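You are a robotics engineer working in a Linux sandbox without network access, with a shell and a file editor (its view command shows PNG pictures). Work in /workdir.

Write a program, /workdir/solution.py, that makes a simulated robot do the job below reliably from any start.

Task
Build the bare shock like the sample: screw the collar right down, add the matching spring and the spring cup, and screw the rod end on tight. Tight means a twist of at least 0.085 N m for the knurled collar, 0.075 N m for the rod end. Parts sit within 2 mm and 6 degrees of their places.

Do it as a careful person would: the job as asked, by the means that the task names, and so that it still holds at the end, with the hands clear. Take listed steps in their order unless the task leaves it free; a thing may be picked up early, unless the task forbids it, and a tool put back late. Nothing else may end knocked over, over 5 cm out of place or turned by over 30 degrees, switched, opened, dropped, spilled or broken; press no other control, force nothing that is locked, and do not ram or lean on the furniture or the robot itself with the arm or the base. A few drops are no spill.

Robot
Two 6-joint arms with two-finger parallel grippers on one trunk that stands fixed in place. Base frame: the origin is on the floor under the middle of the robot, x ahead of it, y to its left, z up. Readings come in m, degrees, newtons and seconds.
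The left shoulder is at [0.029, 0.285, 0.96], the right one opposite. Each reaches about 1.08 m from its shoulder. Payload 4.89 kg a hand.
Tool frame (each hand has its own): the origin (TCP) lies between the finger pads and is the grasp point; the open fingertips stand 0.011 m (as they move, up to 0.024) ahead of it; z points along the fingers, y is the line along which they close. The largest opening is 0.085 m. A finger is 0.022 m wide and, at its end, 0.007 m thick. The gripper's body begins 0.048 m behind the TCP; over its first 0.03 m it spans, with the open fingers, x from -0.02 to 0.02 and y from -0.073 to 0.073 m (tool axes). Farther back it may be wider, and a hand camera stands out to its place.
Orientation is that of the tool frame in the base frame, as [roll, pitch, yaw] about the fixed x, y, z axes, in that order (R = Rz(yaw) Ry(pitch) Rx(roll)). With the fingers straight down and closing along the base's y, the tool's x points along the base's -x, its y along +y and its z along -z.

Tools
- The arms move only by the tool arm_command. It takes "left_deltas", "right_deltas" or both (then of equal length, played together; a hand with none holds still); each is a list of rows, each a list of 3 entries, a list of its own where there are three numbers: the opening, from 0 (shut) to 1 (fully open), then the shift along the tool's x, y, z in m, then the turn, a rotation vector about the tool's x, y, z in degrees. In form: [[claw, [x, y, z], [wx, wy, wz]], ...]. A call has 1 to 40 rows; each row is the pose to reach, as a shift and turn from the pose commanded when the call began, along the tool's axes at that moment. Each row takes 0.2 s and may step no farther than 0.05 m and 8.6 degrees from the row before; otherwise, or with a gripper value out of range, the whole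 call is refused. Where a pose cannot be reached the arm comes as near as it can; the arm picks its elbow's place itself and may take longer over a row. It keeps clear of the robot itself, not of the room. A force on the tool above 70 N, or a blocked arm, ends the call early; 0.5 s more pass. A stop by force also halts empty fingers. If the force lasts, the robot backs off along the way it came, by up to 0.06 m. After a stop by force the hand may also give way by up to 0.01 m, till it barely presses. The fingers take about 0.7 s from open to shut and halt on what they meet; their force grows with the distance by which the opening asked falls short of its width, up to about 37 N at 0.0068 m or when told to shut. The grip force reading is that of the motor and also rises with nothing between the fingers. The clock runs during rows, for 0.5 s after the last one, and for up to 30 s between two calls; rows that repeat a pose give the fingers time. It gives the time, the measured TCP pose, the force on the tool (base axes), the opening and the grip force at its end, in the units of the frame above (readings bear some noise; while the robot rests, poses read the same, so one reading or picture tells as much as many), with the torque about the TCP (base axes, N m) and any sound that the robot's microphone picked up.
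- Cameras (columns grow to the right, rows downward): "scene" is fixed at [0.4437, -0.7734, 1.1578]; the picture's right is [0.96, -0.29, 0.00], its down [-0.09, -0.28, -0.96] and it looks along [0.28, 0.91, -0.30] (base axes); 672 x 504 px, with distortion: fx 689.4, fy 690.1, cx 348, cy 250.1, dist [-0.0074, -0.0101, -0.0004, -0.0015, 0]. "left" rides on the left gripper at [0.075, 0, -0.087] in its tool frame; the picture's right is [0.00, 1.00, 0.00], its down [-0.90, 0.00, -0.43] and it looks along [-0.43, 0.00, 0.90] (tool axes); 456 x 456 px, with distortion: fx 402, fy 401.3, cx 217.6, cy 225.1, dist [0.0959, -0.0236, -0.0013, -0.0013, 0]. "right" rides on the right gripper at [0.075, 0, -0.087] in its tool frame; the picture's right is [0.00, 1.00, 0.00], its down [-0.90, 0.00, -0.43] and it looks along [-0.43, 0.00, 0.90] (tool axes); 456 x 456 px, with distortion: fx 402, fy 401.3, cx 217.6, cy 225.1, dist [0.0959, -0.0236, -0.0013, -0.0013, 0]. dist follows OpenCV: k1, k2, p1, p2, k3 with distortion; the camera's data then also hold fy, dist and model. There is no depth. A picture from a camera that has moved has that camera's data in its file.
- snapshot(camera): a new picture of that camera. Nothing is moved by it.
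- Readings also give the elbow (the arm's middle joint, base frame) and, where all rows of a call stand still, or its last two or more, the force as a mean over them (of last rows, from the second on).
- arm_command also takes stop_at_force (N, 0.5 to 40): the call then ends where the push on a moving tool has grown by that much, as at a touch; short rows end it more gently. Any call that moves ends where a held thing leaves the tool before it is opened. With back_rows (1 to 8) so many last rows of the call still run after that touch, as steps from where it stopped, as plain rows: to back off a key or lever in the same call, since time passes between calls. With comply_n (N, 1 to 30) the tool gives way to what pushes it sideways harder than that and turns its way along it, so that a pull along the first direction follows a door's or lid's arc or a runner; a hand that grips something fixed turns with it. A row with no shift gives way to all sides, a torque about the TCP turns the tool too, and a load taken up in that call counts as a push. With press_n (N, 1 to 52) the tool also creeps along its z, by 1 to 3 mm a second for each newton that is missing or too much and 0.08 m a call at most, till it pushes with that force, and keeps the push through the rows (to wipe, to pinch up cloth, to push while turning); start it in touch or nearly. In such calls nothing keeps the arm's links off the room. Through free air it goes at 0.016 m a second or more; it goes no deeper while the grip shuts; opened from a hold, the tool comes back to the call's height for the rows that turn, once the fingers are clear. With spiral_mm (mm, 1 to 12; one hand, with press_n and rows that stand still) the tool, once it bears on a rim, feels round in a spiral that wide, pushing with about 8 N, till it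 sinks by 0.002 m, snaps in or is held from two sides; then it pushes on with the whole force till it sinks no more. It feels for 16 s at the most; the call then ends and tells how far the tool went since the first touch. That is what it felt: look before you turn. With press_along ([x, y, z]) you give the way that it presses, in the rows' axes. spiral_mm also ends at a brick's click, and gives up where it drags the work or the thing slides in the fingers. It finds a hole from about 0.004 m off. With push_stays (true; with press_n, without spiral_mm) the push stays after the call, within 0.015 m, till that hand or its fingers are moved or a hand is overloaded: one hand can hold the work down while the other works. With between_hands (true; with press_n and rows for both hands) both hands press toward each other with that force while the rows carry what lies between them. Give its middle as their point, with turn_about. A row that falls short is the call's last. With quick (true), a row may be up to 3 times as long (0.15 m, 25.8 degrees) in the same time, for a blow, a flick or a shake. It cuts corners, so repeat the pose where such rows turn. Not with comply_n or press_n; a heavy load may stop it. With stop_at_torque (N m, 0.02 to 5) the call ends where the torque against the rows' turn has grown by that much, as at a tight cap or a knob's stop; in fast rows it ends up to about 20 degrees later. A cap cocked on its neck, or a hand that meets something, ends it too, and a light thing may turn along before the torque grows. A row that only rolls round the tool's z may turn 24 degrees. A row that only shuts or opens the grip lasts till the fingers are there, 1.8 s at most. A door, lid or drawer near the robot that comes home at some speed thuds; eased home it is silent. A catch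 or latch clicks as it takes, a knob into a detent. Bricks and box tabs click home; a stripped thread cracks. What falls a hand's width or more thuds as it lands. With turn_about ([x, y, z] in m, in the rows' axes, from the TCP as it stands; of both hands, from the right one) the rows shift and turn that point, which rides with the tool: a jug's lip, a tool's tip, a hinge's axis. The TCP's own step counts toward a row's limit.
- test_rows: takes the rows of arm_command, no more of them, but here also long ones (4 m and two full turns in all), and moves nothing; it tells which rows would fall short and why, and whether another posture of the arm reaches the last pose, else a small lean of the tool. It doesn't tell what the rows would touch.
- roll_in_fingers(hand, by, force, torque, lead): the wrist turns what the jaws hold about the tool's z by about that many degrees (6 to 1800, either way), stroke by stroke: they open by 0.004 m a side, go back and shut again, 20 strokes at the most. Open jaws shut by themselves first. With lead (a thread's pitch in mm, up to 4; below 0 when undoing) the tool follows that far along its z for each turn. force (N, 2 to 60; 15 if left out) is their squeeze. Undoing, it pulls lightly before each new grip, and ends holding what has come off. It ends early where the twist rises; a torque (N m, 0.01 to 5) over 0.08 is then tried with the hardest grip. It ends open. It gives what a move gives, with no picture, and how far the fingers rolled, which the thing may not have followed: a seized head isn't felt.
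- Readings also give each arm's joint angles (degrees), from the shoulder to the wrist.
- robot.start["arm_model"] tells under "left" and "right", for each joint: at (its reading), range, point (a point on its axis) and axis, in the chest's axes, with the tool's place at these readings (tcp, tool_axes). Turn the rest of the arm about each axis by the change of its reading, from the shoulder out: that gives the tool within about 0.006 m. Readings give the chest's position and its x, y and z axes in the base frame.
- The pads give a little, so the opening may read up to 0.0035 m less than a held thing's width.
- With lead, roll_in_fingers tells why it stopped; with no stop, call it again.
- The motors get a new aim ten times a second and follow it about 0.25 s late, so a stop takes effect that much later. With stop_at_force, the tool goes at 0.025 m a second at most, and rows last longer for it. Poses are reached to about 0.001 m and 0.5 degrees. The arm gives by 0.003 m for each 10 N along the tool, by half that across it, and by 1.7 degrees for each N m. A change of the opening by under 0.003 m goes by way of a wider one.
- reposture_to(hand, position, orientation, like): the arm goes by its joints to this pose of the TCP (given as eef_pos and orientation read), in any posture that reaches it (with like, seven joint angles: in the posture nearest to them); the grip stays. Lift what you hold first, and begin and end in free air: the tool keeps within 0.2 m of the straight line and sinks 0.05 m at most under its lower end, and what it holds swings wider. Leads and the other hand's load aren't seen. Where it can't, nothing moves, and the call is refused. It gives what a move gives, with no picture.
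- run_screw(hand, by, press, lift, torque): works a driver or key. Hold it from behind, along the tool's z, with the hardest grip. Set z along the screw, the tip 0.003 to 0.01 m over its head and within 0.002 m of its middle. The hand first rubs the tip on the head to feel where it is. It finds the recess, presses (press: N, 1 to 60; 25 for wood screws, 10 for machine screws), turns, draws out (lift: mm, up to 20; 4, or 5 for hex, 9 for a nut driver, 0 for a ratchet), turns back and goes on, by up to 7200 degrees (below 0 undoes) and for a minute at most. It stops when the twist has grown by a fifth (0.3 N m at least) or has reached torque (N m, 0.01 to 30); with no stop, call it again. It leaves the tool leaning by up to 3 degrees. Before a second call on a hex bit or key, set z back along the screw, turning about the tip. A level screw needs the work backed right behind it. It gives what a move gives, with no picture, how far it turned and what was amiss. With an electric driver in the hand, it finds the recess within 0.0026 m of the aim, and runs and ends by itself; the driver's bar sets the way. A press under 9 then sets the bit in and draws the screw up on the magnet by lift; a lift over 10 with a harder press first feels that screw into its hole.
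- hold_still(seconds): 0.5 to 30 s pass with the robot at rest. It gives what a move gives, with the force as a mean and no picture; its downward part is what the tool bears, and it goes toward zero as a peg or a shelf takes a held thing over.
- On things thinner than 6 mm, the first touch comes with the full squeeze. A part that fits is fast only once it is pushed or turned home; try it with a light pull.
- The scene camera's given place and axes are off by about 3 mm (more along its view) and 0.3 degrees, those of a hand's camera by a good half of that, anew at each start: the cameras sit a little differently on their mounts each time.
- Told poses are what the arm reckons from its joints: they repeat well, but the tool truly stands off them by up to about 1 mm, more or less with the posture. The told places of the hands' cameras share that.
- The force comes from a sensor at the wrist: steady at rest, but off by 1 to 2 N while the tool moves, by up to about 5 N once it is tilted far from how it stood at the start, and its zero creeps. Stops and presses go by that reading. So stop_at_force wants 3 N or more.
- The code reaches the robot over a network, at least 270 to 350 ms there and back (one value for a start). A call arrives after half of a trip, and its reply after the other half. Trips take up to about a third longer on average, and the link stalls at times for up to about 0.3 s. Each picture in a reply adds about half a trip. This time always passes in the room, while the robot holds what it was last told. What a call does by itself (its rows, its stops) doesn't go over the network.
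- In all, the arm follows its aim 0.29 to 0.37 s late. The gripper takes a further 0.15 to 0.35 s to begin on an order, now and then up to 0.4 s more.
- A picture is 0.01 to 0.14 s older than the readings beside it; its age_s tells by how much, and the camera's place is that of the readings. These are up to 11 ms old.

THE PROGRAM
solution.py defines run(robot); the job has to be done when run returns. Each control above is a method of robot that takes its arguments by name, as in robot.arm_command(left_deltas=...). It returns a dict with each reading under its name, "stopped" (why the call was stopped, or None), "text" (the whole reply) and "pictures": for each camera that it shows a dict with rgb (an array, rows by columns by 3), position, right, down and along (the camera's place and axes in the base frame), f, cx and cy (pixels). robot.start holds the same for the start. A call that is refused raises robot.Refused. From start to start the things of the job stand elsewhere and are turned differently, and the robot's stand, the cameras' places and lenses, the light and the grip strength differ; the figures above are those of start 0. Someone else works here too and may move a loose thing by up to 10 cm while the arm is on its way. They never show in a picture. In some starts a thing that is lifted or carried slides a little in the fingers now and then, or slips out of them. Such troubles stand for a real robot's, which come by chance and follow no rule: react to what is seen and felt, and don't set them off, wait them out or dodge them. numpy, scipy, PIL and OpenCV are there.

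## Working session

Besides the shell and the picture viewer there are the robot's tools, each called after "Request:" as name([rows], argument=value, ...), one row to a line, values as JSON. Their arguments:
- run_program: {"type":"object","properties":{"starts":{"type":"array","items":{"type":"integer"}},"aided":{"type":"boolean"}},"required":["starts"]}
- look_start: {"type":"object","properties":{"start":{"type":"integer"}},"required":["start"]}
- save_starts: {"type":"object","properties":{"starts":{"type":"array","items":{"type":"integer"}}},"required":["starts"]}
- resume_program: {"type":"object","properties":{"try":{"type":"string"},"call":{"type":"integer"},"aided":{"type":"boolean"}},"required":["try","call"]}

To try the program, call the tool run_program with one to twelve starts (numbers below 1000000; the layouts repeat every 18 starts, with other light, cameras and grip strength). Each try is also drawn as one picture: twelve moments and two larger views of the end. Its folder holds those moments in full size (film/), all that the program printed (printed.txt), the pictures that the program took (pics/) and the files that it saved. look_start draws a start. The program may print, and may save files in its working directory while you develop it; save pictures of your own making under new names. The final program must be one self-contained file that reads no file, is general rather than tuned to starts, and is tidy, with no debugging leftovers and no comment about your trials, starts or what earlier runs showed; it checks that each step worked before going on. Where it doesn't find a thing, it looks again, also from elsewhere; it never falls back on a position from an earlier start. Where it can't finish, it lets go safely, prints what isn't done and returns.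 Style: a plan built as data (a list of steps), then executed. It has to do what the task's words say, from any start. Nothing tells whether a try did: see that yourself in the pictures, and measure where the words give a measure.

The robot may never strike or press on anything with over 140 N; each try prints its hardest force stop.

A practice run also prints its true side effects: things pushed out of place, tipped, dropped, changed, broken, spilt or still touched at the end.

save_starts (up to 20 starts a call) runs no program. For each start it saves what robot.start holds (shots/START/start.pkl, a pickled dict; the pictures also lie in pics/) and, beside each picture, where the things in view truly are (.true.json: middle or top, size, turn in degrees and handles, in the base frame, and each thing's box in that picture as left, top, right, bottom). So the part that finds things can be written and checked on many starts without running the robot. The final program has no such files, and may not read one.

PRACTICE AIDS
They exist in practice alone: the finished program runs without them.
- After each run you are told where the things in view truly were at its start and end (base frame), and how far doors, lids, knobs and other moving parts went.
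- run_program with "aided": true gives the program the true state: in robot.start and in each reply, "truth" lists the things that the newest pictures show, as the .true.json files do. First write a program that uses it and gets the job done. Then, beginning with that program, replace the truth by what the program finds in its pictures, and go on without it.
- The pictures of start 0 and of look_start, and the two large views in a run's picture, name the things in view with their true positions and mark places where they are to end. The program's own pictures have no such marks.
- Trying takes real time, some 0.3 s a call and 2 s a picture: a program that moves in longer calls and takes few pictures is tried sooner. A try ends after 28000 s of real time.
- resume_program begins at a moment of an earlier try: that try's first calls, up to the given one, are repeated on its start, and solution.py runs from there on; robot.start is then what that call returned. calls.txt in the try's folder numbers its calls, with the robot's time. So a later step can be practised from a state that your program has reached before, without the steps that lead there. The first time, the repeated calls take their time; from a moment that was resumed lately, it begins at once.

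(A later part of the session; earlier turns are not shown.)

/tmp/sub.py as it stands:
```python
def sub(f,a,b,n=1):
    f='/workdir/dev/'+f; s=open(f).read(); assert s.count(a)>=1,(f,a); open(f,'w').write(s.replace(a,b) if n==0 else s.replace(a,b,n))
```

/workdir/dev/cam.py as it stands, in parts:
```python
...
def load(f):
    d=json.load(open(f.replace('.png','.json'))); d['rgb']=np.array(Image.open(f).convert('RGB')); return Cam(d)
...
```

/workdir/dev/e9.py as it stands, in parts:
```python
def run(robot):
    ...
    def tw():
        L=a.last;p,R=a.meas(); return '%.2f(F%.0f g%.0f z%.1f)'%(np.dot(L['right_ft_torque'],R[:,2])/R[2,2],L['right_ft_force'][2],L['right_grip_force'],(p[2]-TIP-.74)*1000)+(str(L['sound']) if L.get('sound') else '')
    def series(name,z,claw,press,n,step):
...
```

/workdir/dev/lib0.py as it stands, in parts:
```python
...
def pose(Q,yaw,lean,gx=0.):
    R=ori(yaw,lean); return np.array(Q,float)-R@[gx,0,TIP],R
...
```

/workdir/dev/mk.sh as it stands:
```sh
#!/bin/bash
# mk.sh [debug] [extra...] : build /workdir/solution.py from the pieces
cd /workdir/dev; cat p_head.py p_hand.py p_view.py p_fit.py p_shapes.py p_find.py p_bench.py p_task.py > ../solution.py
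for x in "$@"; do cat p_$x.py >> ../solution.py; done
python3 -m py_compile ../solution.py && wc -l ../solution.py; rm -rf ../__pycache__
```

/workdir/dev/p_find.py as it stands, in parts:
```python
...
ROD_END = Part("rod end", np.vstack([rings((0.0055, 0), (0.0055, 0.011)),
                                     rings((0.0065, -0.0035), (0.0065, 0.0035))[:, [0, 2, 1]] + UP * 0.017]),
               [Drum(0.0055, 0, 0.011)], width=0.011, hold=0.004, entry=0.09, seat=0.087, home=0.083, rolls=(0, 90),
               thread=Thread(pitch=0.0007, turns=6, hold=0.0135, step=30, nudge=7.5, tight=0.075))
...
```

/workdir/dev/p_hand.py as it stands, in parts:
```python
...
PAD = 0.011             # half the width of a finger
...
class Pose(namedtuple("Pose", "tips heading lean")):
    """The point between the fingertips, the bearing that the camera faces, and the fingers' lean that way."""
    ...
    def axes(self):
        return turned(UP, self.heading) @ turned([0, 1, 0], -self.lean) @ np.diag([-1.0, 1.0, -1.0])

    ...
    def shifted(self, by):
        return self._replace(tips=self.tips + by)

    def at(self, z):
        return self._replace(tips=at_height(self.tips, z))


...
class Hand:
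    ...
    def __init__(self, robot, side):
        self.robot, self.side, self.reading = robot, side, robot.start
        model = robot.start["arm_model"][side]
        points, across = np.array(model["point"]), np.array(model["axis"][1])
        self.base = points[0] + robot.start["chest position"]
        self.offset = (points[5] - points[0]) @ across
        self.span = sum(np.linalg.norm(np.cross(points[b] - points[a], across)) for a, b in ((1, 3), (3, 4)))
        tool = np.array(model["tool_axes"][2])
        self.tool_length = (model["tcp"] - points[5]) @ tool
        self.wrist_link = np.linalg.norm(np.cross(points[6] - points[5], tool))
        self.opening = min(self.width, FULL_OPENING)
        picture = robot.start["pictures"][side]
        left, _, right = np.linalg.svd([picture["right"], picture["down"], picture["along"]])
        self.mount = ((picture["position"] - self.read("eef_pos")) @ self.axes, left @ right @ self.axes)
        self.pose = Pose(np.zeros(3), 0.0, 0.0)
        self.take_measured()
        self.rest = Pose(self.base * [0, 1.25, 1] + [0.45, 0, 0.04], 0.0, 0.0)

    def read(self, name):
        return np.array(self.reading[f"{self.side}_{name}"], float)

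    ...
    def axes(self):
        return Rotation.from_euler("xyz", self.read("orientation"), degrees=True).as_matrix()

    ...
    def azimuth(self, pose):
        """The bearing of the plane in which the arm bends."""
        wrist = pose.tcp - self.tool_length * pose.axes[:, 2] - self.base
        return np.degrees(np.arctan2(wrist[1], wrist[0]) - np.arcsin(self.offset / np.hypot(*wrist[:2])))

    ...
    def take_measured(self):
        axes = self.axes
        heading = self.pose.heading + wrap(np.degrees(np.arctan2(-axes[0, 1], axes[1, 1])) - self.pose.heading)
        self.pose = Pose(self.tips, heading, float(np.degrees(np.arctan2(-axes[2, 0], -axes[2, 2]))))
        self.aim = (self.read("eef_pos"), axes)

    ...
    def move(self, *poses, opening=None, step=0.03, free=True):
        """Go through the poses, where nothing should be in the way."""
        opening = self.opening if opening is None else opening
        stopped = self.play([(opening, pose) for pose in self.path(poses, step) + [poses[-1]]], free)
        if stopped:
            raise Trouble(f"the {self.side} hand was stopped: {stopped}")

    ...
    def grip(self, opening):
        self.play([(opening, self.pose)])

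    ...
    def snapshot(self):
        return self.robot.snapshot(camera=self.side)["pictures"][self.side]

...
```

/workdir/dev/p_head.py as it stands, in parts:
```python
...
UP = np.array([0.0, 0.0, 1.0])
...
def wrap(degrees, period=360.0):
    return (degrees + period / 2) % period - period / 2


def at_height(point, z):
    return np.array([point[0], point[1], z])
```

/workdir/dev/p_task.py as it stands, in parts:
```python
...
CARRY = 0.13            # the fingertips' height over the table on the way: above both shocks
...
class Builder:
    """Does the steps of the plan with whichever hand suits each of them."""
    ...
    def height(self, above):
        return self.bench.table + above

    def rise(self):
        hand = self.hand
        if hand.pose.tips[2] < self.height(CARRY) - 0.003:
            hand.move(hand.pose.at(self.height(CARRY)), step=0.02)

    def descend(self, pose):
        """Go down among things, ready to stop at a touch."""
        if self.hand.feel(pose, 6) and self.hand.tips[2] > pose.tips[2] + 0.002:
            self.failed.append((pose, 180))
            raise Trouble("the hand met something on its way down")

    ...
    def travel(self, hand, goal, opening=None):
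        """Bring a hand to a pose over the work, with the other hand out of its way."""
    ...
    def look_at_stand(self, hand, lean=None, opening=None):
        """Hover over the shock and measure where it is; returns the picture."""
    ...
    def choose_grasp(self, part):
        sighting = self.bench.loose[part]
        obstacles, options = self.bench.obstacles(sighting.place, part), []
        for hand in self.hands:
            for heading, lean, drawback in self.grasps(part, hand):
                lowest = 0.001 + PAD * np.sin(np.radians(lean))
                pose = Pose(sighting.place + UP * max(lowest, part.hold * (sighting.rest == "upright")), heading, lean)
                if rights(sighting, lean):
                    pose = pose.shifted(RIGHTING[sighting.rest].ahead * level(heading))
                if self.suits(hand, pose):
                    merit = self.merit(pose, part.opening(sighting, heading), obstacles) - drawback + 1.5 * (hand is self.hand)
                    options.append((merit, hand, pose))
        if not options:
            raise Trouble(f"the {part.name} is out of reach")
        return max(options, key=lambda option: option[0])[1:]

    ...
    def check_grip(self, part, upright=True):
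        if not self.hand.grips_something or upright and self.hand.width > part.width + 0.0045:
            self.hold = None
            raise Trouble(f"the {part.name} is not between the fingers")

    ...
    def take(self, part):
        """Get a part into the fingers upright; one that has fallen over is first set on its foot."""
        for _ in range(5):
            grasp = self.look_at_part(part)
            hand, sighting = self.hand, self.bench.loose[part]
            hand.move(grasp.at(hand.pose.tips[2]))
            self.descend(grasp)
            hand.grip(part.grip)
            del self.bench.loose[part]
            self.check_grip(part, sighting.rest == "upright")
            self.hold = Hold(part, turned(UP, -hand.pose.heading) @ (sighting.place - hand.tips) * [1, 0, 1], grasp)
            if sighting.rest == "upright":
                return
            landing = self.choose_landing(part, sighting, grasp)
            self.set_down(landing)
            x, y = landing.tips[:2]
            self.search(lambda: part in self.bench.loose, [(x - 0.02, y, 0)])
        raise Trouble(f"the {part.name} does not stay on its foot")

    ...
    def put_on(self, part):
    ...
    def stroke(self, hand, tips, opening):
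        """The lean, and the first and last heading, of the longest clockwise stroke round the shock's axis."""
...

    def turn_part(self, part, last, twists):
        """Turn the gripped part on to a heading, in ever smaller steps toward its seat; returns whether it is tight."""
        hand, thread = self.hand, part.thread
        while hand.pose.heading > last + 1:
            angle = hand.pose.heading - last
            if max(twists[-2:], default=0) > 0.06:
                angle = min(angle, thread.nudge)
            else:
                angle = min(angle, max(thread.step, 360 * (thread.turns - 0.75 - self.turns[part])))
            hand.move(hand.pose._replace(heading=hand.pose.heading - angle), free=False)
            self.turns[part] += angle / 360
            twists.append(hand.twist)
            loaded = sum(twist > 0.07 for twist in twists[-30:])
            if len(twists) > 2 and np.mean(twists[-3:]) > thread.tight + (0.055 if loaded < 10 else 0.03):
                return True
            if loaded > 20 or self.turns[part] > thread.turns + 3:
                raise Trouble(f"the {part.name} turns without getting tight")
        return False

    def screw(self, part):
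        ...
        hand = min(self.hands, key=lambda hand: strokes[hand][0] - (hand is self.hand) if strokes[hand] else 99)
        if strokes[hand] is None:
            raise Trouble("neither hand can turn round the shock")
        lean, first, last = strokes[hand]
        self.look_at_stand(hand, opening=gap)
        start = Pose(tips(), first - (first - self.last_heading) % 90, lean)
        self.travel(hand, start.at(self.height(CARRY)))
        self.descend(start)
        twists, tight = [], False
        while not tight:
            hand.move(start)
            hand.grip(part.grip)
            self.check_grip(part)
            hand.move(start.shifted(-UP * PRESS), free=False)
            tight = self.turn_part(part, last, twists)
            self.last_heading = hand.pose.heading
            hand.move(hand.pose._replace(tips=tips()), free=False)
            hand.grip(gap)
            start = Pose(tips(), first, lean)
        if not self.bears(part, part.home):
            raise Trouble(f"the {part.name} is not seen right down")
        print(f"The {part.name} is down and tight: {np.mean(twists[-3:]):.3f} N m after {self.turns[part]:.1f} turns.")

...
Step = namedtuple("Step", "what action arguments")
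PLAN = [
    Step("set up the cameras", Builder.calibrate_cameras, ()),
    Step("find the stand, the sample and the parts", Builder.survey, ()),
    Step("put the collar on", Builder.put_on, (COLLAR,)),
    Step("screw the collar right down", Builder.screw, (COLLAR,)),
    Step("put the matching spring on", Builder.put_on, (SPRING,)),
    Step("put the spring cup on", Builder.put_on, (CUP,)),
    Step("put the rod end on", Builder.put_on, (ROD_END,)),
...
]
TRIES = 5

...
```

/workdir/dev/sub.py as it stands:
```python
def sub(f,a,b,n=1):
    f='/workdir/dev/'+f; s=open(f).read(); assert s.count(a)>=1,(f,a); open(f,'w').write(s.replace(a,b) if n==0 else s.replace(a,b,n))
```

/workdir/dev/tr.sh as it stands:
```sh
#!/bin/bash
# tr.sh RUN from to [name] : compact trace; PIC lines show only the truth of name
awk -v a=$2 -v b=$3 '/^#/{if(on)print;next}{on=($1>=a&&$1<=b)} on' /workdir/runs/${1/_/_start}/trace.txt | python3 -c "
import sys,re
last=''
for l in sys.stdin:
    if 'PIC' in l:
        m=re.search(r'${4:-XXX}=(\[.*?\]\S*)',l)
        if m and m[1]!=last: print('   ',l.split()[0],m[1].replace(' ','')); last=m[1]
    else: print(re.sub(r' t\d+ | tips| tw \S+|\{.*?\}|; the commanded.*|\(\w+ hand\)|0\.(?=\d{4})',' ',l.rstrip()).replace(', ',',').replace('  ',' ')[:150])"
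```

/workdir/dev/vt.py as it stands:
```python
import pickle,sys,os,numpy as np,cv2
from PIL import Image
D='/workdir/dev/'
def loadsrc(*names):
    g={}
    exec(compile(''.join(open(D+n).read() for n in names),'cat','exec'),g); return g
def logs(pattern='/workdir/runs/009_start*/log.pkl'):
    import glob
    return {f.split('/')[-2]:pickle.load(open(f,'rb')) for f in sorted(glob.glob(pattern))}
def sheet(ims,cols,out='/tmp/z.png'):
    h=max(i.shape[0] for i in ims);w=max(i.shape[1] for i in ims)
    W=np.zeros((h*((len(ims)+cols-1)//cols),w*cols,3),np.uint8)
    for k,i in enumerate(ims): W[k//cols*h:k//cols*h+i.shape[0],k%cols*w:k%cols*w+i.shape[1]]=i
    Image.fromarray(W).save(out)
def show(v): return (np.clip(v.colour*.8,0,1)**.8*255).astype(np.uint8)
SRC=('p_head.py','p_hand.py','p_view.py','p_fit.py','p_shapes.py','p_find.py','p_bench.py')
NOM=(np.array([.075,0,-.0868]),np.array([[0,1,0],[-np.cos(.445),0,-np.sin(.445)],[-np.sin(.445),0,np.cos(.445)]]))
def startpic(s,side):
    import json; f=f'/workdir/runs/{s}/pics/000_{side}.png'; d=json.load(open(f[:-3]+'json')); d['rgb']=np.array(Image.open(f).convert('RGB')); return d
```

```bash
cd /workdir/dev; cat pics.py | head -20; python3 pics.py 0.9 3 018_85:37,40,44,63,67,86
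```

```text
"""pics.py scale cols RUN:n,n ... : whole pictures -> /tmp/z.png"""
import sys; sys.path.insert(0,'/workdir/dev')
from vt import *
g=loadsrc(*SRC); View=g['View']; k,cols=float(sys.argv[1]),int(sys.argv[2]); ims=[]
for a in sys.argv[3:]:
    r,ix=a.split(':'); L=pickle.load(open('/workdir/runs/%s/log.pkl'%r.replace('_','_start'),'rb'))
    for n in ix.split(','):
        p=next(p for p in L if p['n']>=int(n)); im=cv2.resize(show(View(p,p['mount'],*p['hand']))[:360],None,fx=k,fy=k,interpolation=cv2.INTER_AREA)
        cv2.putText(im,'%s:%d'%(r,p['n']),(2,12),0,.42,(255,0,0)); ims.append(im)
sheet(ims,cols)
```

View /tmp/z.png

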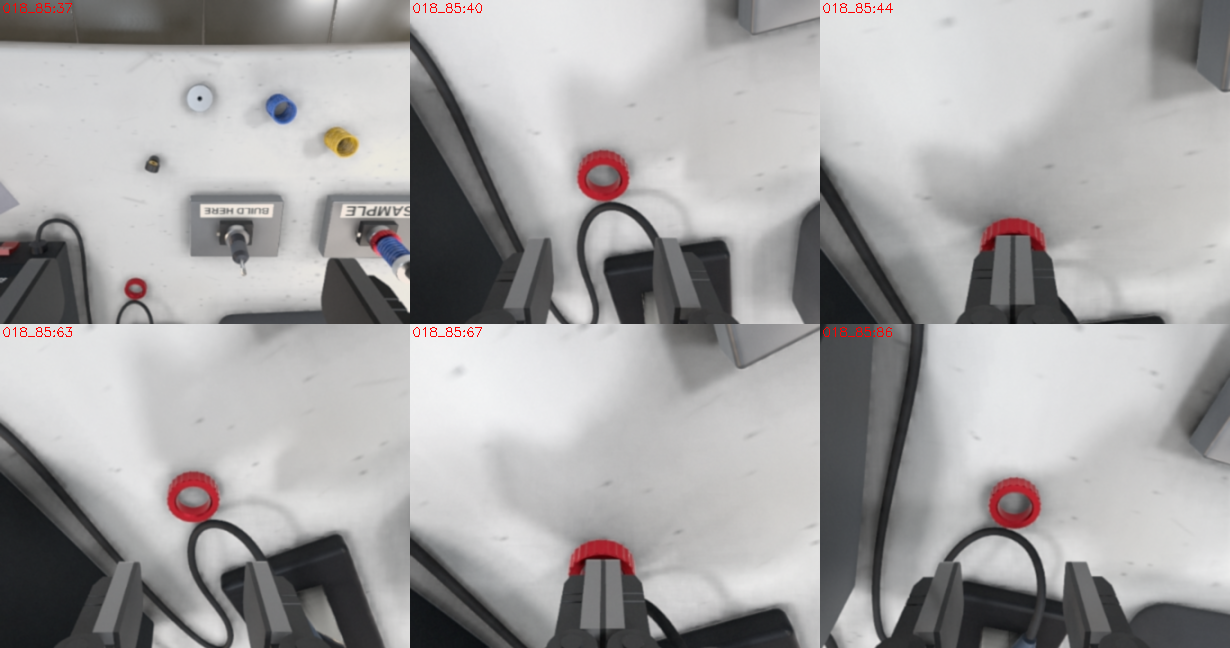

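```bash
cd /workdir/dev; cat > turn.py <<'E'
"""turn.py PREFIX...: true turn of collar / rod end between being put on and the last look, with the last twists"""
import sys,glob,re,pickle,numpy as np
for pre in sys.argv[1:]:
  for d in sorted(glob.glob('/workdir/runs/%s*'%pre)):
    try: L=pickle.load(open(d+'/log.pkl','rb')); T=open(d+'/trace.txt').read().split('\n')
    except Exception: continue
    o=d.split('/')[-1]
    for nm,key in (('knurled collar','collar'),('rod end','rod end')):
        P=[p for p in L if nm in p['truth'] and 'shock stand' in p['truth'] and not p['hold'] and np.hypot(*(np.array(p['truth'][nm]['centre'])-p['truth']['shock stand']['centre'])[:2])<.004]
        if len(P)<2: continue
        rel=lambda p:p['truth'][nm]['yaw']-p['truth']['shock stand']['yaw']
        o+='  %s z %.3f->%.3f turn %.0f stand %.0f'%(key,P[0]['truth'][nm]['centre'][2],P[-1]['truth'][nm]['centre'][2],(rel(P[0])-rel(P[-1])+90)%360-90,P[-1]['truth']['shock stand']['yaw']+90)
    print(o)
E
python3 turn.py 012 013 018; for r in 018_start85 018_start82 018_start74; do grep -n "turn_part\|grip<screw" ../runs/$r/trace.txt | tail -32 | awk '{for(i=1;i<=NF;i++){if($i=="hd")h=$(i+1); if($i=="tw")t=$(i+1); if($i=="w")w=$(i+1)}; if($4 ~ /grip/) printf "[g %s] ",w; else printf "%d:%.2f ",h,t} END{print ""}'; done; cat ../runs/013*/printed.txt | cut -c1-900 | head -40
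```

```text
012_start44  collar z 0.785->0.780 turn 0 stand -1  rod end z 0.839->0.835 turn 126 stand -1
012_start48  collar z 0.785->0.780 turn -4 stand -1  rod end z 0.839->0.835 turn 87 stand -1
012_start54  collar z 0.785->0.780 turn 0 stand -3  rod end z 0.839->0.835 turn 130 stand -3
018_start74  collar z 0.785->0.780 turn 0 stand -2  rod end z 0.839->0.835 turn 148 stand -2
018_start75  collar z 0.785->0.780 turn 0 stand 0  rod end z 0.839->0.835 turn 126 stand 0
018_start79  collar z 0.785->0.780 turn 0 stand -2  rod end z 0.839->0.835 turn 136 stand -2
018_start81  collar z 0.785->0.780 turn -1 stand -5  rod end z 0.839->0.835 turn 124 stand -5
018_start82  collar z 0.785->0.780 turn 0 stand -3  rod end z 0.839->0.835 turn 129 stand -3
018_start83  collar z 0.785->0.780 turn -5 stand 0  rod end z 0.839->0.835 turn 92 stand 0
018_start85  collar z 0.785->0.780 turn -2 stand 0  rod end z 0.839->0.835 turn 93 stand 0
018_start86  collar z 0.785->0.780 turn 0 stand -2  rod end z 0.839->0.835 turn 133 stand -2
018_start87  collar z 0.785->0.780 turn 1 stand 0  rod end z 0.839->0.835 turn 140 stand 0
018_start88  collar z 0.785->0.780 turn 0 stand 0  rod end z 0.839->0.835 turn 131 stand 0
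[g 0.0212] [g 0.0128] -117:0.03 [g 0.0208] [g 0.0068] 115:0.01 84:0.03 54:0.02 25:0.01 -5:0.05 -35:0.04 -65:0.02 -94:0.05 -116:0.04 [g 0.0212] [g 0.0128] 123:0.06 115:0.08 108:0.07 100:0.08 93:0.06 85:0.05 78:0.07 70:0.07 63:0.08 55:0.09 48:0.08 40:0.09 33:0.11 25:0.11 18:0.14 [g 0.0208] 
-58:0.01 -71:0.01 [g 0.0203] [g 0.0068] -11:0.00 -41:0.00 -70:0.00 [g 0.0212] [g 0.0128] -10:0.01 -40:0.01 -70:0.02 [g 0.0203] [g 0.0068] -10:0.00 -40:0.03 -70:0.07 [g 0.0212] [g 0.0131] 11:0.07 4:0.08 -3:0.08 -10:0.09 -18:0.08 -25:0.08 -33:0.11 -40:0.09 -48:0.11 -55:0.10 -63:0.11 -70:0.13 [g 0.0209] 
[g 0.0205] [g 0.0067] -150:0.00 [g 0.0208] [g 0.0127] -150:0.01 [g 0.0205] [g 0.0067] 66:0.00 36:0.02 6:0.00 -23:-0.01 -53:0.00 -83:0.01 -113:0.01 -143:-0.00 -150:-0.00 [g 0.0208] [g 0.0127] 89:0.01 59:0.04 29:0.03 0:0.05 -30:0.11 -37:0.11 -45:0.08 -53:0.11 -60:0.11 -68:0.12 -75:0.13 -82:0.14 [g 0.0208] 
[ 0.82607744 -0.03059091] 49.50034906549596
asis 0.01(F5 g21 z34.6) -122.0/-90.0 | 0.04(F5 g21 z34.6) -127.0/-90.0 | 0.08(F5 g22 z34.4) -132.0/-90.0 | 0.10(F5 g21 z34.4) -136.0/-90.0 | 0.12(F4 g21 z34.1) -139.0/-90.0 | 0.02(F3 g21 z33.5) -142.0/-90.0 | 0.13(F3 g20 z33.1) -143.0/-90.0 | 0.12(F3 g20 z33.0) -144.0/-90.0 | 0.14(F3 g21 z32.9) -146.0/-90.0 | 0.13(F2 g21 z32.8) -149.0/-90.0
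shut 0.02(F7 g36 z35.0) -150.0/-90.0 | 0.24(F6 g36 z34.8) -152.0/-90.0 | 0.16(F6 g36 z34.5) -152.0/-90.0 | 0.08(F4 g36 z34.2) -152.0/-90.0 | 0.17(F4 g36 z33.4) -152.0/-90.0 | 0.22(F2 g36 z33.0) -152.0/-91.0
deep 0.04(F7 g36 z31.3) -152.0/-90.0 | 0.24(F6 g36 z30.9) -152.0/-90.0 | 0.26(F4 g36 z30.4) -152.0/-90.0 | 0.18(F5 g36 z30.1) -152.0/-90.0 | 0.19(F4 g36 z30.1) -152.0/-90.0 | 0.22(F5 g36 z29.8) -152.0/-90.0 | 0.22(F4 g36 z29.7) -152.0/-90.0
deep+press 0.00(F14 g36 z33.1) -152.0/-90.0 | 0.17(F13 g35 z32.1) -152.0/-90.0 | 0.20(F10 g36 z31.6) -152.0/-90.0 | 0.12(F10 g36 z30.7) -152.0/-90.0 | 0.14(F8 g36 z30.0) -152.0/-90.0 | 0.21(F8 g36 z29.6) -152.0/-90.0 | 0.20(F7 g35 z28.8) -152.0/-90.0 | 0.28(F6 g36 z28.4) -152.0/-91.0 | 0.24(F6 g36 z28.2) -152.0/-91.0
reverse 0.00(F9 g36 z31.7) -152.0/-91.0 | -0.15(F10 g36 z31.7) -149.0/-91.0 | -0.14(F8 g36 z31.4) -149.0/-91.0 | -0.13(F6 g36 z31.2) -146.0/-91.0 | -0.13(F7 g35 z31.2) -143.0/-91.0 | -0.12(F7 g36 z31.2) -139.0/-91.0 | -0.07(F7 g36 z31.2) -134.0/-91.0 | -0.06(F7 g35 z31.3) -130.0/-91.0 | -0.03(F7 g36 z31.3) -126.0/-91.0
```

```bash
cd /workdir/dev; python3 - <<'E'
import glob,re,numpy as np
for d in sorted(glob.glob('/workdir/runs/018*')):
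    seg=[];cur=None
    for l in open(d+'/trace.txt'):
        m=re.match(r'(\d+) t(\d+) (\w) (\S+) tips (\S+) (\S+) (\S+) hd (\S+) ln (\S+) w (\S+) F \[(.*?)\] tw (\S+)(.*)',l)
        if not m: continue
        if 'descend<screw' in m[4]: cur=[]; seg.append(cur)
        if cur is not None and ('<screw' in m[4]) and 'shock_shows' not in m[4]: cur.append((m[4],float(m[10]),float(m[12]),float(m[8])))
    o=d[-2:]
    for c,w in zip(seg,(.03,.018)):
        op=np.array([x[2] for x in c if x[1]>w]); tu=np.array([x[2] for x in c if 'turn_part' in x[0]])
        o+='  | open n=%d %.3f sd %.3f  first6 %.3f  last3-open %.3f last6-open %.3f'%(len(op),op.mean(),op.std(),np.median(tu[:6]),tu[-3:].mean()-op.mean(),tu[-6:].mean()-op.mean())
    print(o)
E
```

```text
74  | open n=13 0.001 sd 0.011  first6 0.030  last3-open 0.153 last6-open 0.123  | open n=19 -0.003 sd 0.007  first6 0.005  last3-open 0.133 last6-open 0.118
75  | open n=13 0.001 sd 0.008  first6 0.021  last3-open 0.176 last6-open 0.136  | open n=19 -0.003 sd 0.007  first6 0.010  last3-open 0.129 last6-open 0.124
79  | open n=13 0.014 sd 0.011  first6 0.035  last3-open 0.146 last6-open 0.088  | open n=19 -0.005 sd 0.007  first6 0.005  last3-open 0.138 last6-open 0.115
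81  | open n=13 -0.012 sd 0.010  first6 0.005  last3-open 0.176 last6-open 0.117  | open n=53 0.004 sd 0.010  first6 0.003  last3-open 0.107 last6-open 0.098
82  | open n=13 -0.001 sd 0.014  first6 0.015  last3-open 0.157 last6-open 0.124  | open n=53 -0.003 sd 0.013  first6 0.009  last3-open 0.113 last6-open 0.109
83  | open n=13 0.012 sd 0.008  first6 0.030  last3-open 0.135 last6-open 0.103  | open n=19 0.014 sd 0.013  first6 0.020  last3-open 0.122 last6-open 0.106
85  | open n=13 0.015 sd 0.010  first6 0.040  last3-open 0.139 last6-open 0.104  | open n=19 0.017 sd 0.009  first6 0.026  last3-open 0.103 last6-open 0.086
86  | open n=13 -0.022 sd 0.014  first6 0.000  last3-open 0.179 last6-open 0.121  | open n=19 -0.026 sd 0.014  first6 -0.030  last3-open 0.163 last6-open 0.140
87  | open n=13 0.005 sd 0.010  first6 0.025  last3-open 0.141 last6-open 0.083  | open n=19 0.001 sd 0.013  first6 0.020  last3-open 0.136 last6-open 0.119
88  | open n=13 0.004 sd 0.006  first6 0.010  last3-open 0.153 last6-open 0.128  | open n=53 0.003 sd 0.011  first6 0.011  last3-open 0.117 last6-open 0.117
```

```bash
cd /workdir/dev; python3 - <<'E'
from sub import sub
sub('p_task.py','lowest = 0.001 + PAD * np.sin(np.radians(lean))','lowest = PAD * np.sin(np.radians(lean)) - 0.0003')
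sub('p_task.py','TRIES = 5','TRIES = 8')
sub('p_task.py','''            del self.bench.loose[part]
            self.check_grip(part, sighting''','''            del self.bench.loose[part]
            if not hand.grips_something:
                self.failed.append((grasp, 180))
            self.check_grip(part, sighting''')
sub('p_task.py','def turn_part(self, part, last, twists):','def turn_part(self, part, last, twists, zero):')
sub('p_task.py','twists.append(hand.twist)','twists.append(hand.twist - zero)')
sub('p_task.py','(0.055 if loaded < 10 else 0.03)','(0.055 if loaded < 10 else 0.035)')
sub('p_task.py','''        twists, tight = [], False
        while not tight:
            hand.move(start)
''','''        twists, idle, tight = [], [hand.twist], False
        while not tight:
            hand.move(start)
            idle.append(hand.twist)
''')
sub('p_task.py','self.turn_part(part, last, twists)','self.turn_part(part, last, twists, np.mean(idle))')
E
cat > p_x1.py <<'E'


# ================= practice only: twist of the rod end against its true turn, bare and on the stack
def probe(self):
    bench, part = self.bench, ROD_END
    bare = bench.stand.place[0] < 0.85
    def truth():
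        T = {t['name']: t for t in self.robot.snapshot(camera=self.hand.side)['truth']}
        return [(T[n]['yaw'] if n in T else np.nan) for n in ('rod end', 'spring cup', 'shock stand')], T['rod end']['centre'][2] if 'rod end' in T else 0
    if not bare:
        for s in FULL[2:7]: assert _carry(self, s)
    else:
        Builder.bears = lambda self, part, foot: True
    self.put_on(part); hand = self.hand; gap = .021
    self.rise(); y0 = truth(); print('engaged', y0)
    turns = 0.0
    tips = lambda: at_height(bench.stand.place, self.height(max(part.home, part.seat - .0007 * turns) + part.thread.hold))
    strokes = {h: self.stroke(h, tips(), gap) for h in self.hands}
    hand = min(self.hands, key=lambda h: strokes[h][0] - (h is self.hand) if strokes[h] else 99)
    lean, first, last = strokes[hand]; self.look_at_stand(hand, opening=gap)
    start = Pose(tips(), first - (first - self.last_heading) % 90, lean)
    self.travel(hand, start.at(self.height(CARRY))); self.descend(start); idle = []; done = False
    while not done:
        hand.move(start); idle.append(hand.twist); hand.grip(0); out = 'w%.4f ' % hand.width
        hand.move(start.shifted(-UP * (.0035 if turns < 5.4 else .008)), free=False)
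        while hand.pose.heading > last + 1 and not done:
            a = min(hand.pose.heading - last, max(10, 360 * (5.7 - turns)))
            hand.move(hand.pose._replace(heading=hand.pose.heading - a), free=False); turns += a / 360
            tw = hand.twist - np.mean(idle); F = hand.read('ft_force')[2]
            if turns > 5.6:
                (r, c, s), z = truth()
                out += '%.0f:%.0f/%.2f(c%.0f s%.0f) ' % (360 * (turns - 6), wrap((y0[0][0] - y0[0][2]) - (r - s) - 120) + 120, tw, c, s + 90)
                done = tw > .42 or abs(s + 90) > 14 or turns > 7.2
        print(out, 'F%.0f' % F, turns > 5.6 and z)
        hand.move(hand.pose._replace(tips=tips()), free=False); hand.grip(gap); start = Pose(tips(), first, lean)
FULL = list(PLAN); _carry = carry_out
PLAN[2:] = [Step("probe", probe, ())]
E
./mk.sh debug x1
```

```text
1332 ../solution.py
```

Request:
run_program(starts=[86,74], aided=true)

```text
start 86: the program ran to its end; ended at 357 s after 185 calls; force stops 0; side effects: none; picture: runs/019_start86/film.png
truly, at the start (base frame, m): blue coil spring middle [0.712, -0.107, 0.756], turned -118.0 degrees; spring cup middle [0.727, -0.055, 0.745], turned -125.0 degrees; knurled collar middle [0.849, -0.138, 0.744], turned -118.0 degrees; rod end middle [0.771, -0.094, 0.752], turned 112.0 degrees; left front truck wheel middle [0.704, -0.456, 0.793], turned to 0.0 degrees (shut 0.0, open 360.0); left tow shackle middle [0.772, -0.36, 0.827], turned to 0.0 degrees (shut 0.0, open 100.0); yellow coil spring middle [0.737, 0.058, 0.756], turned -20.0 degrees; right tow shackle middle [0.828, -0.36, 0.827], turned to 0.0 degrees (shut 0.0, open 100.0); sample shock middle [0.826, 0.105, 0.794], turned -90.0 degrees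; sandpaper sheet middle [0.783, -0.296, 0.741], its own corners [[0.806, -0.244, 0.74], [0.727, -0.286, 0.74], [0.76, -0.348, 0.74], [0.839, -0.306, 0.74]], 100% lying open; model truck middle [0.8, -0.609, 0.834], turned -90.0 degrees; temperature dial middle [0.862, -0.302, 0.816], turned to 0.0 degrees (shut 0.0, open 240.0); truck body shell middle [0.8, -0.633, 0.892], turned -90.0 degrees; soldering station switch middle [0.844, -0.254, 0.762], turned to -12.0 degrees (shut -12.0, open 12.0); shock stand middle [0.826, -0.03, 0.785], turned -90.0 degrees; lamp board jig middle [0.985, 0.19, 0.749], turned -90.0 degrees
truly, at the end (base frame, m): blue coil spring middle [0.712, -0.107, 0.756], turned -118.0 degrees; spring cup middle [0.727, -0.055, 0.745], turned -125.0 degrees; knurled collar middle [0.849, -0.138, 0.744], turned -118.0 degrees; rod end middle [0.828, -0.029, 0.835], turned -135.0 degrees; left front truck wheel middle [0.704, -0.456, 0.793], turned to 0.0 degrees (shut 0.0, open 360.0); truck body shell middle [0.8, -0.633, 0.892], turned -90.0 degrees; model truck middle [0.8, -0.609, 0.834], turned -90.0 degrees; left rear truck wheel middle [0.704, -0.781, 0.793], turned to 0.0 degrees (shut 0.0, open 360.0); long nose pliers middle [0.726, -0.717, 0.744], turned -90.0 degrees
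truly, parts that move: left front truck wheel turns from 0 (shut) to 360 (open) degrees: 0 at the start, 0 to 0 on the way, 0 at the end; left tow shackle turns from 0 (shut) to 100 (open) degrees: 0 at the start, 0 to 0 on the way, 0 at the end; right tow shackle turns from 0 (shut) to 100 (open) degrees: 0 at the start, 0 to 0 on the way, 0 at the end; temperature dial turns from 0 (shut) to 240 (open) degrees: 0 at the start, 0 to 0 on the way, 0 at the end; soldering station switch turns from -12 (shut) to 12 (open) degrees: -12 at the start, -12 to -12 on the way, -12 at the end; left rear truck wheel turns from 0 (shut) to 360 (open) degrees: 0 at the start, 0 to 0 on the way, 0 at the end; throttle lever slides from -22 (shut) to 22 (open) mm: -0 at the start, -0 to -0 on the way, -0 at the end; transmitter power switch turns from -12 (shut) to 12 (open) degrees: -12 at the start, -12 to -12 on the way, -12 at the end
[32] engaged ([118.0, -125.0, -90.0], 0.839)
[40] w0.0067  F4 False
[46] w0.0133  F5 False
[52] w0.0067  F4 False
[58] w0.0133  F3 False
[64] w0.0067  F5 False
[70] w0.0133  F6 False
[76] w0.0067  F6 False
[97] w0.0133 -108:251/-0.02(c-125 s0) -98:261/-0.00(c-125 s0) -88:271/-0.04(c-125 s0) -78:281/-0.02(c-125 s0) -68:291/-0.00(c-125 s0) -58:-58/0.01(c-125 s0) -48:-49/-0.02(c-125 s0) -38:-39/0.01(c-125 s0)  F3 0.835
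[102] probe: the right hand was stopped: it fell short
[105] engaged ([154.0, -125.0, -90.0], 0.835)
[113] w0.0072  F3 False
[119] probe: the right hand was stopped: stopped in row 9 (right hand): the held thing left the tool; the commanded pose is now the measured one
[121] engaged ([-132.0, -125.0, 21.0], 0.835)
[133] probe: the right hand was stopped: stopped in row 6 (right hand): the held thing left the tool; the commanded pose is now the measured one
[135] engaged ([-132.0, -125.0, 21.0], 0.835)
[143] probe: the right hand was stopped: stopped in row 6 (right hand): the held thing left the tool; the commanded pose is now the measured one
[145] engaged ([-135.0, -125.0, 18.0], 0.835)
[153] probe: the right hand was stopped: stopped in row 7 (right hand): the held thing left the tool; the commanded pose is now the measured one
[155] engaged ([-135.0, -125.0, 17.0], 0.835)
[163] probe: the right hand was stopped: stopped in row 7 (right hand): the held thing left the tool; the commanded pose is now the measured one
[165] engaged ([-135.0, -125.0, 17.0], 0.835)
[173] probe: the right hand was stopped: stopped in row 6 (right hand): the held thing left the tool; the commanded pose is now the measured one
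[175] engaged ([-135.0, -125.0, 17.0], 0.835)
[182] probe: the right hand was stopped: it fell short
[185] Not done: probe

start 74: the program ran to its end; ended at 631 s after 324 calls; force stops 0; side effects: none; picture: runs/019_start74/film.png
truly, at the start (base frame, m): blue coil spring middle [0.804, 0.09, 0.756], turned 35.0 degrees; spring cup middle [0.769, 0.003, 0.745], turned -84.0 degrees; knurled collar middle [0.894, -0.047, 0.744], turned 153.0 degrees; rod end middle [0.807, -0.011, 0.752], turned 110.0 degrees; left tow shackle middle [0.822, -0.26, 0.827], turned to 0.0 degrees (shut 0.0, open 100.0); left front truck wheel middle [0.754, -0.356, 0.793], turned to 0.0 degrees (shut 0.0, open 360.0); right tow shackle middle [0.878, -0.26, 0.827], turned to 0.0 degrees (shut 0.0, open 100.0); left steering knuckle middle [0.78, -0.353, 0.795], turned to 0.0 degrees (shut -14.0, open 14.0); tie rod middle [0.838, -0.324, 0.806], slid to 0.0 (shut -0.008, open 0.008); temperature dial middle [0.912, -0.202, 0.816], turned to 0.0 degrees (shut 0.0, open 240.0); sandpaper sheet middle [0.833, -0.196, 0.741], its own corners [[0.856, -0.144, 0.74], [0.777, -0.187, 0.74], [0.81, -0.248, 0.74], [0.889, -0.206, 0.74]], 100% lying open; soldering station switch middle [0.894, -0.154, 0.762], turned to -12.0 degrees (shut -12.0, open 12.0); yellow coil spring middle [0.787, 0.158, 0.756], turned -20.0 degrees; model truck middle [0.85, -0.51, 0.834], turned -90.0 degrees; soldering station middle [1.017, -0.2, 0.794], turned -90.0 degrees; sample shock middle [0.876, 0.205, 0.794], turned -90.0 degrees
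truly, at the end (base frame, m): blue coil spring middle [0.877, 0.07, 0.8], turned 13.0 degrees; spring cup middle [0.877, 0.07, 0.818], turned -86.0 degrees; knurled collar middle [0.877, 0.07, 0.78], turned -127.0 degrees; rod end middle [0.877, 0.07, 0.835], turned -24.0 degrees; yellow coil spring middle [0.787, 0.158, 0.756], turned -20.0 degrees; shock stand middle [0.877, 0.07, 0.785], turned -92.0 degrees; sample shock middle [0.876, 0.205, 0.794], turned -90.0 degrees; transmitter power switch middle [1.028, 0.142, 0.78], turned to -12.0 degrees (shut -12.0, open 12.0); steering wheel middle [1.046, 0.095, 0.789], turned to -0.0 degrees (shut -35.0, open 35.0); radio transmitter middle [1.057, 0.136, 0.788], turned -86.0 degrees; transmitter battery middle [1.063, 0.145, 0.786], turned -86.0 degrees; iron cord middle [0.984, -0.075, 0.748]; sandpaper sheet middle [0.833, -0.196, 0.741], its own corners [[0.856, -0.144, 0.74], [0.777, -0.187, 0.74], [0.81, -0.248, 0.74], [0.889, -0.206, 0.74]], 100% lying open; soldering iron middle [1.102, -0.015, 0.788], turned -90.0 degrees; temperature dial middle [0.912, -0.202, 0.816], turned to 0.0 degrees (shut 0.0, open 240.0); soldering station middle [1.017, -0.2, 0.794], turned -90.0 degrees
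truly, parts that move: left tow shackle turns from 0 (shut) to 100 (open) degrees: 0 at the start, 0 to 0 on the way, 0 at the end; left front truck wheel turns from 0 (shut) to 360 (open) degrees: 0 at the start, 0 to 0 on the way, 0 at the end; right tow shackle turns from 0 (shut) to 100 (open) degrees: 0 at the start, 0 to 0 on the way, 0 at the end; left steering knuckle turns from -14 (shut) to 14 (open) degrees: 0 at the start, 0 to 0 on the way, 0 at the end; tie rod slides from -8 (shut) to 8 (open) mm: 0 at the start, 0 to 0 on the way, 0 at the end; temperature dial turns from 0 (shut) to 240 (open) degrees: 0 at the start, 0 to 0 on the way, 0 at the end; soldering station switch turns from -12 (shut) to 12 (open) degrees: -12 at the start, -12 to -12 on the way, -12 at the end; left rear truck wheel turns from 0 (shut) to 360 (open) degrees: 0 at the start, 0 to 0 on the way, 0 at the end
[97] The collar is down and tight: 0.151 N m after 4.0 turns.
[160] engaged ([157.0, -77.0, -90.0], 0.839)
[168] w0.0132  F5 False
[174] w0.0067  F5 False
[180] w0.0132  F6 False
[186] w0.0067  F4 False
[192] w0.0127  F6 False
[198] w0.0067  F5 False
[204] w0.0127  F5 False
[223] w0.0067 -108:252/-0.00(c-77 s0) -98:262/0.02(c-77 s0) -88:272/-0.00(c-77 s0) -78:282/0.02(c-77 s0) -68:292/-0.00(c-77 s0) -58:-58/0.03(c-77 s0) -53:-53/0.01(c-77 s0)  F5 0.835
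[228] probe: the left hand was stopped: it fell short
[255] The collar is down and tight: 0.154 N m after 4.1 turns.
[264] engaged ([-156.0, -84.0, -92.0], 0.835)
[272] w0.0067  F6 False
[278] probe: the left hand was stopped: stopped in row 15 (left hand): the held thing left the tool; the commanded pose is now the measured one
[298] The collar is down and tight: 0.156 N m after 4.1 turns.
[307] engaged ([-24.0, -86.0, -92.0], 0.835)
[315] probe: the left hand was stopped: stopped in row 5 (left hand): the held thing left the tool; the commanded pose is now the measured one
[317] put the collar on: the left hand was stopped: it fell short
[318] put the collar on: the left hand was stopped: it fell short
[319] put the collar on: the left hand was stopped: it fell short
[320] put the collar on: the left hand was stopped: it fell short
[321] put the collar on: the left hand was stopped: it fell short
[322] put the collar on: the left hand was stopped: it fell short
[323] put the collar on: the left hand was stopped: it fell short
[324] put the collar on: the left hand was stopped: it fell short
y: _run(robot)
         ~~~~^^^^^^^
  File "solution.py", line 1241, in run
    done = len(list(takewhile(lambda step: carry_out(builder, step), PLAN)))
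               ~~~~^^^^^^^^^^^^^^^^^^^^^^^^^^^^^^^^^^^^^^^^^^^^^^^^^^^^^^^^
  File "solution.py", line 1241, in <lambda>
    done = len(list(takewhile(lambda step: carry_out(builder, step), PLAN)))
                                           ~~~~~~~~~^^^^^^^^^^^^^^^
  File "solution.py", line 1230, in carry_out
    step.action(builder, *step.arguments)
    ~~~~~~~~~~~^^^^^^^^^^^^^^^^^^^^^^^^^^
  File "solution.py", line 1306, in probe
    for s in FULL[2:7]: assert _carry(self, s)
                               ~~~~~~^^^^^^^^^
AssertionError
```

```bash
cd /workdir/dev; ./tr.sh 019_74 222 230 | cut -c1-150;  ./tr.sh 019_74 306 324 | cut -c1-150; ./tr.sh 019_86 170 185 | cut -c1-150
```

```text
222 l move<probe  8761 0700 8367 hd -150.5 ln 0.1 w 0073 F [-2.1,0.6,5.3] 
## w 0067 -108:252/-0.00(c-77 s0) -98:262/0.02(c-77 s0) -88:272/-0.00(c-77 s0) -78:282/0.02(c-77 s0) -68:292/-0.00(c-77 s0) -58:-58/0.03(c-77 s0) -53:
224 l move<probe  8761 0700 8367 hd -150.5 ln 0.1 w 0073 F [-1.2,0.7,-0.2] 
225 l grip<probe  8761 0700 8367 hd -150.5 ln 0.1 w 0208 F [-0.8,0.2,-0.2] 
226 l move<probe  8758 0699 8365 hd 119.0 ln -0.1 w 0208 F [-0.7,0.3,0.0] 
227 l grip<probe  8758 0699 8365 hd 119.0 ln -0.2 w 0127 F [-1.0,0.5,0.5] 
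228 l move<probe  8758 0699 8364 hd 119.0 ln -0.2 w 0127 F [-2.9,1.3,14.3] 
## probe: the left hand was stopped: it fell short
229 l grip<release<let_go  8757 0697 8280 hd 119.0 ln -0.2 w 0215 F [-0.6,0.0,0.1] 
230 l move<rise<let_go  8759 0697 8703 hd 119.0 ln -0.1 w 0215 F [-0.6,0.8,0.2] 
## engaged ([-24.0,-86.0,-92.0],0.835)
308 l move<travel<look_at_stand  8762 0695 8694 hd -23.3 ln -0.0 w 0208 F [-0.4,1.1,0.1] 
310 l move<travel<probe  8766 0695 8697 hd 102.9 ln 0.0 w 0208 F [-0.4,1.4,-0.2] 
311 l feel<descend<probe  8765 0697 8409 hd 102.8 ln 0.0 w 0208 F [-0.6,0.6,0.4]  
312 l move<probe  8766 0697 8410 hd 102.8 ln 0.0 w 0208 F [-0.7,0.8,0.3] 
313 l grip<probe  8766 0698 8412 hd 102.9 ln 0.0 w 0132 F [-0.4,0.9,2.9] 
314 l move<probe  8766 0697 8413 hd 102.9 ln -0.1 w 0132 F [-1.7,1.4,8.3] 
315 l move<probe  8778 0691 8458 hd 56.0 ln 0.2 w 0000 F [-1.1,1.3,2.9]  stopped in row 5 : the held thing left the tool 
## probe: the left hand was stopped: stopped in row 5 : the held thing left the tool 
316 l move<rise<let_go  8779 0691 8689 hd 59.3 ln 0.2 w 0000 F [-0.3,1.5,-0.3] 
317 l move<travel<shock_shows  7504 1265 8708 hd 162.7 ln 0.2 w 0600 F [-0.6,0.9,-0.3] 
## put the collar on: the left hand was stopped: it fell short
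318 l move<travel<shock_shows  7490 1252 8700 hd 162.6 ln 0.2 w 0600 F [-0.7,1.3,0.0] 
## put the collar on: the left hand was stopped: it fell short
319 l move<travel<shock_shows  7497 1258 8699 hd 162.6 ln 0.2 w 0600 F [-0.7,0.6,-0.2] 
## put the collar on: the left hand was stopped: it fell short
320 l move<travel<shock_shows  7500 1253 8695 hd 162.6 ln -0.5 w 0600 F [-0.7,0.9,-0.2] 
## put the collar on: the left hand was stopped: it fell short
321 l move<travel<shock_shows  7493 1248 8695 hd 162.6 ln -0.1 w 0600 F [-0.5,1.2,0.2] 
## put the collar on: the left hand was stopped: it fell short
322 l move<travel<shock_shows  7498 1253 8703 hd 162.6 ln 0.2 w 0600 F [-0.6,0.8,-0.4] 
## put the collar on: the left hand was stopped: it fell short
323 l move<travel<shock_shows  7490 1250 8695 hd 162.6 ln 0.2 w 0600 F [-0.6,1.1,0.0] 
## put the collar on: the left hand was stopped: it fell short
324 l move<travel<shock_shows  7502 1255 8706 hd 162.6 ln -0.1 w 0600 F [-0.4,0.9,-0.1] 
## put the collar on: the left hand was stopped: it fell short
170 r move<probe  8282 - 0290 8410 hd 117.0 ln -0.1 w 0209 F [-0.6,0.8,0.5] 
171 r grip<probe  8280 - 0291 8409 hd 117.1 ln -0.1 w 0128 F [-1.2,0.1,0.1] 
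172 r move<probe  8279 - 0291 8409 hd 117.1 ln -0.1 w 0128 F [-0.4,-0.2,5.4] 
173 r move<probe  8286 - 0291 8466 hd 53.0 ln 0.2 w 0000 F [1.5,1.1,1.6]  stopped in row 6 : the held thing left the tool 
## probe: the right hand was stopped: stopped in row 6 : the held thing left the tool 
174 r move<rise<let_go  8282 - 0290 8698 hd 57.7 ln 0.2 w 0000 F [0.1,0.3,0.3] 
## engaged ([-135.0,-125.0,17.0],0.835)
176 r move<travel<look_at_stand  8285 - 0297 8701 hd 26.7 ln 0.1 w 0209 F [-0.4,-0.2,0.2] 
178 r move<travel<probe  8284 - 0294 8707 hd 117.0 ln -0.2 w 0209 F [0.2,0.1,0.1] 
179 r feel<descend<probe  8284 - 0293 8412 hd 117.3 ln -0.0 w 0209 F [0.6,0.3,0.7]  
180 r move<probe  8284 - 0293 8414 hd 117.3 ln -0.0 w 0209 F [0.5,0.3,0.9] 
181 r grip<probe  8284 - 0294 8471 hd 117.5 ln -0.0 w 0000 F [0.1,-0.7,3.4] 
182 r move<probe  8286 - 0293 8459 hd 117.4 ln -0.0 w 0000 F [-2.7,-1.1,13.4] 
## probe: the right hand was stopped: it fell short
183 r move<rise<let_go  8289 - 0292 8561 hd 117.3 ln -0.0 w 0000 F [1.1,-0.4,-0.1]  stopped in row 3 : the held thing left the tool 
184 r move<rise<park  8287 - 0288 8717 hd 117.3 ln -0.0 w 0000 F [-0.1,0.1,0.1] 
185 r move<park<run  4498 - 5260 9993 hd 0.0 ln 0.3 w 0000 F [0.4,0.5,0.7] 
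## Not done: probe
```

```bash
cd /workdir/dev; python3 - <<'E'
from sub import sub
sub('p_hand.py','''        heading = self.pose.heading + wrap(np.degrees(np.arctan2(-axes[0, 1], axes[1, 1])) - self.pose.heading)
        self.pose = Pose(self.tips, heading, float(np.degrees(np.arctan2(-axes[2, 0], -axes[2, 2]))))
''','''        pose = Pose(self.tips, *np.degrees(np.arctan2([-axes[0, 1], -axes[2, 0]], [axes[1, 1], -axes[2, 2]])))
        self.pose = pose._replace(heading=self.azimuth(pose) + wrap(pose.heading - self.azimuth(pose)))
''')
sub('p_hand.py','''        self.pose = Pose(np.zeros(3), 0.0, 0.0)
''','''        self.pose = self.aim = None
''')
sub('p_task.py','''            hand.move(hand.pose._replace(heading=hand.pose.heading - angle), free=False)
            self.turns[part] += angle / 360
''','''            self.turns[part] += angle / 360
            hand.move(hand.pose._replace(heading=hand.pose.heading - angle), free=False)
''')
sub('p_x1.py','else .008','else .0062')
sub('p_x1.py','FULL = list(PLAN)','TRIES = 1; FULL = list(PLAN)')
sub('p_x1.py',"        print(out, 'F%.0f' % F, turns > 5.6 and z)","        turns > 5.6 and print(out, 'F%.0f' % F, z)")
sub('p_x1.py','360 * (5.7 - turns)','360 * (5.85 - turns)')
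E
./mk.sh debug x1
```

```text
1332 ../solution.py
```

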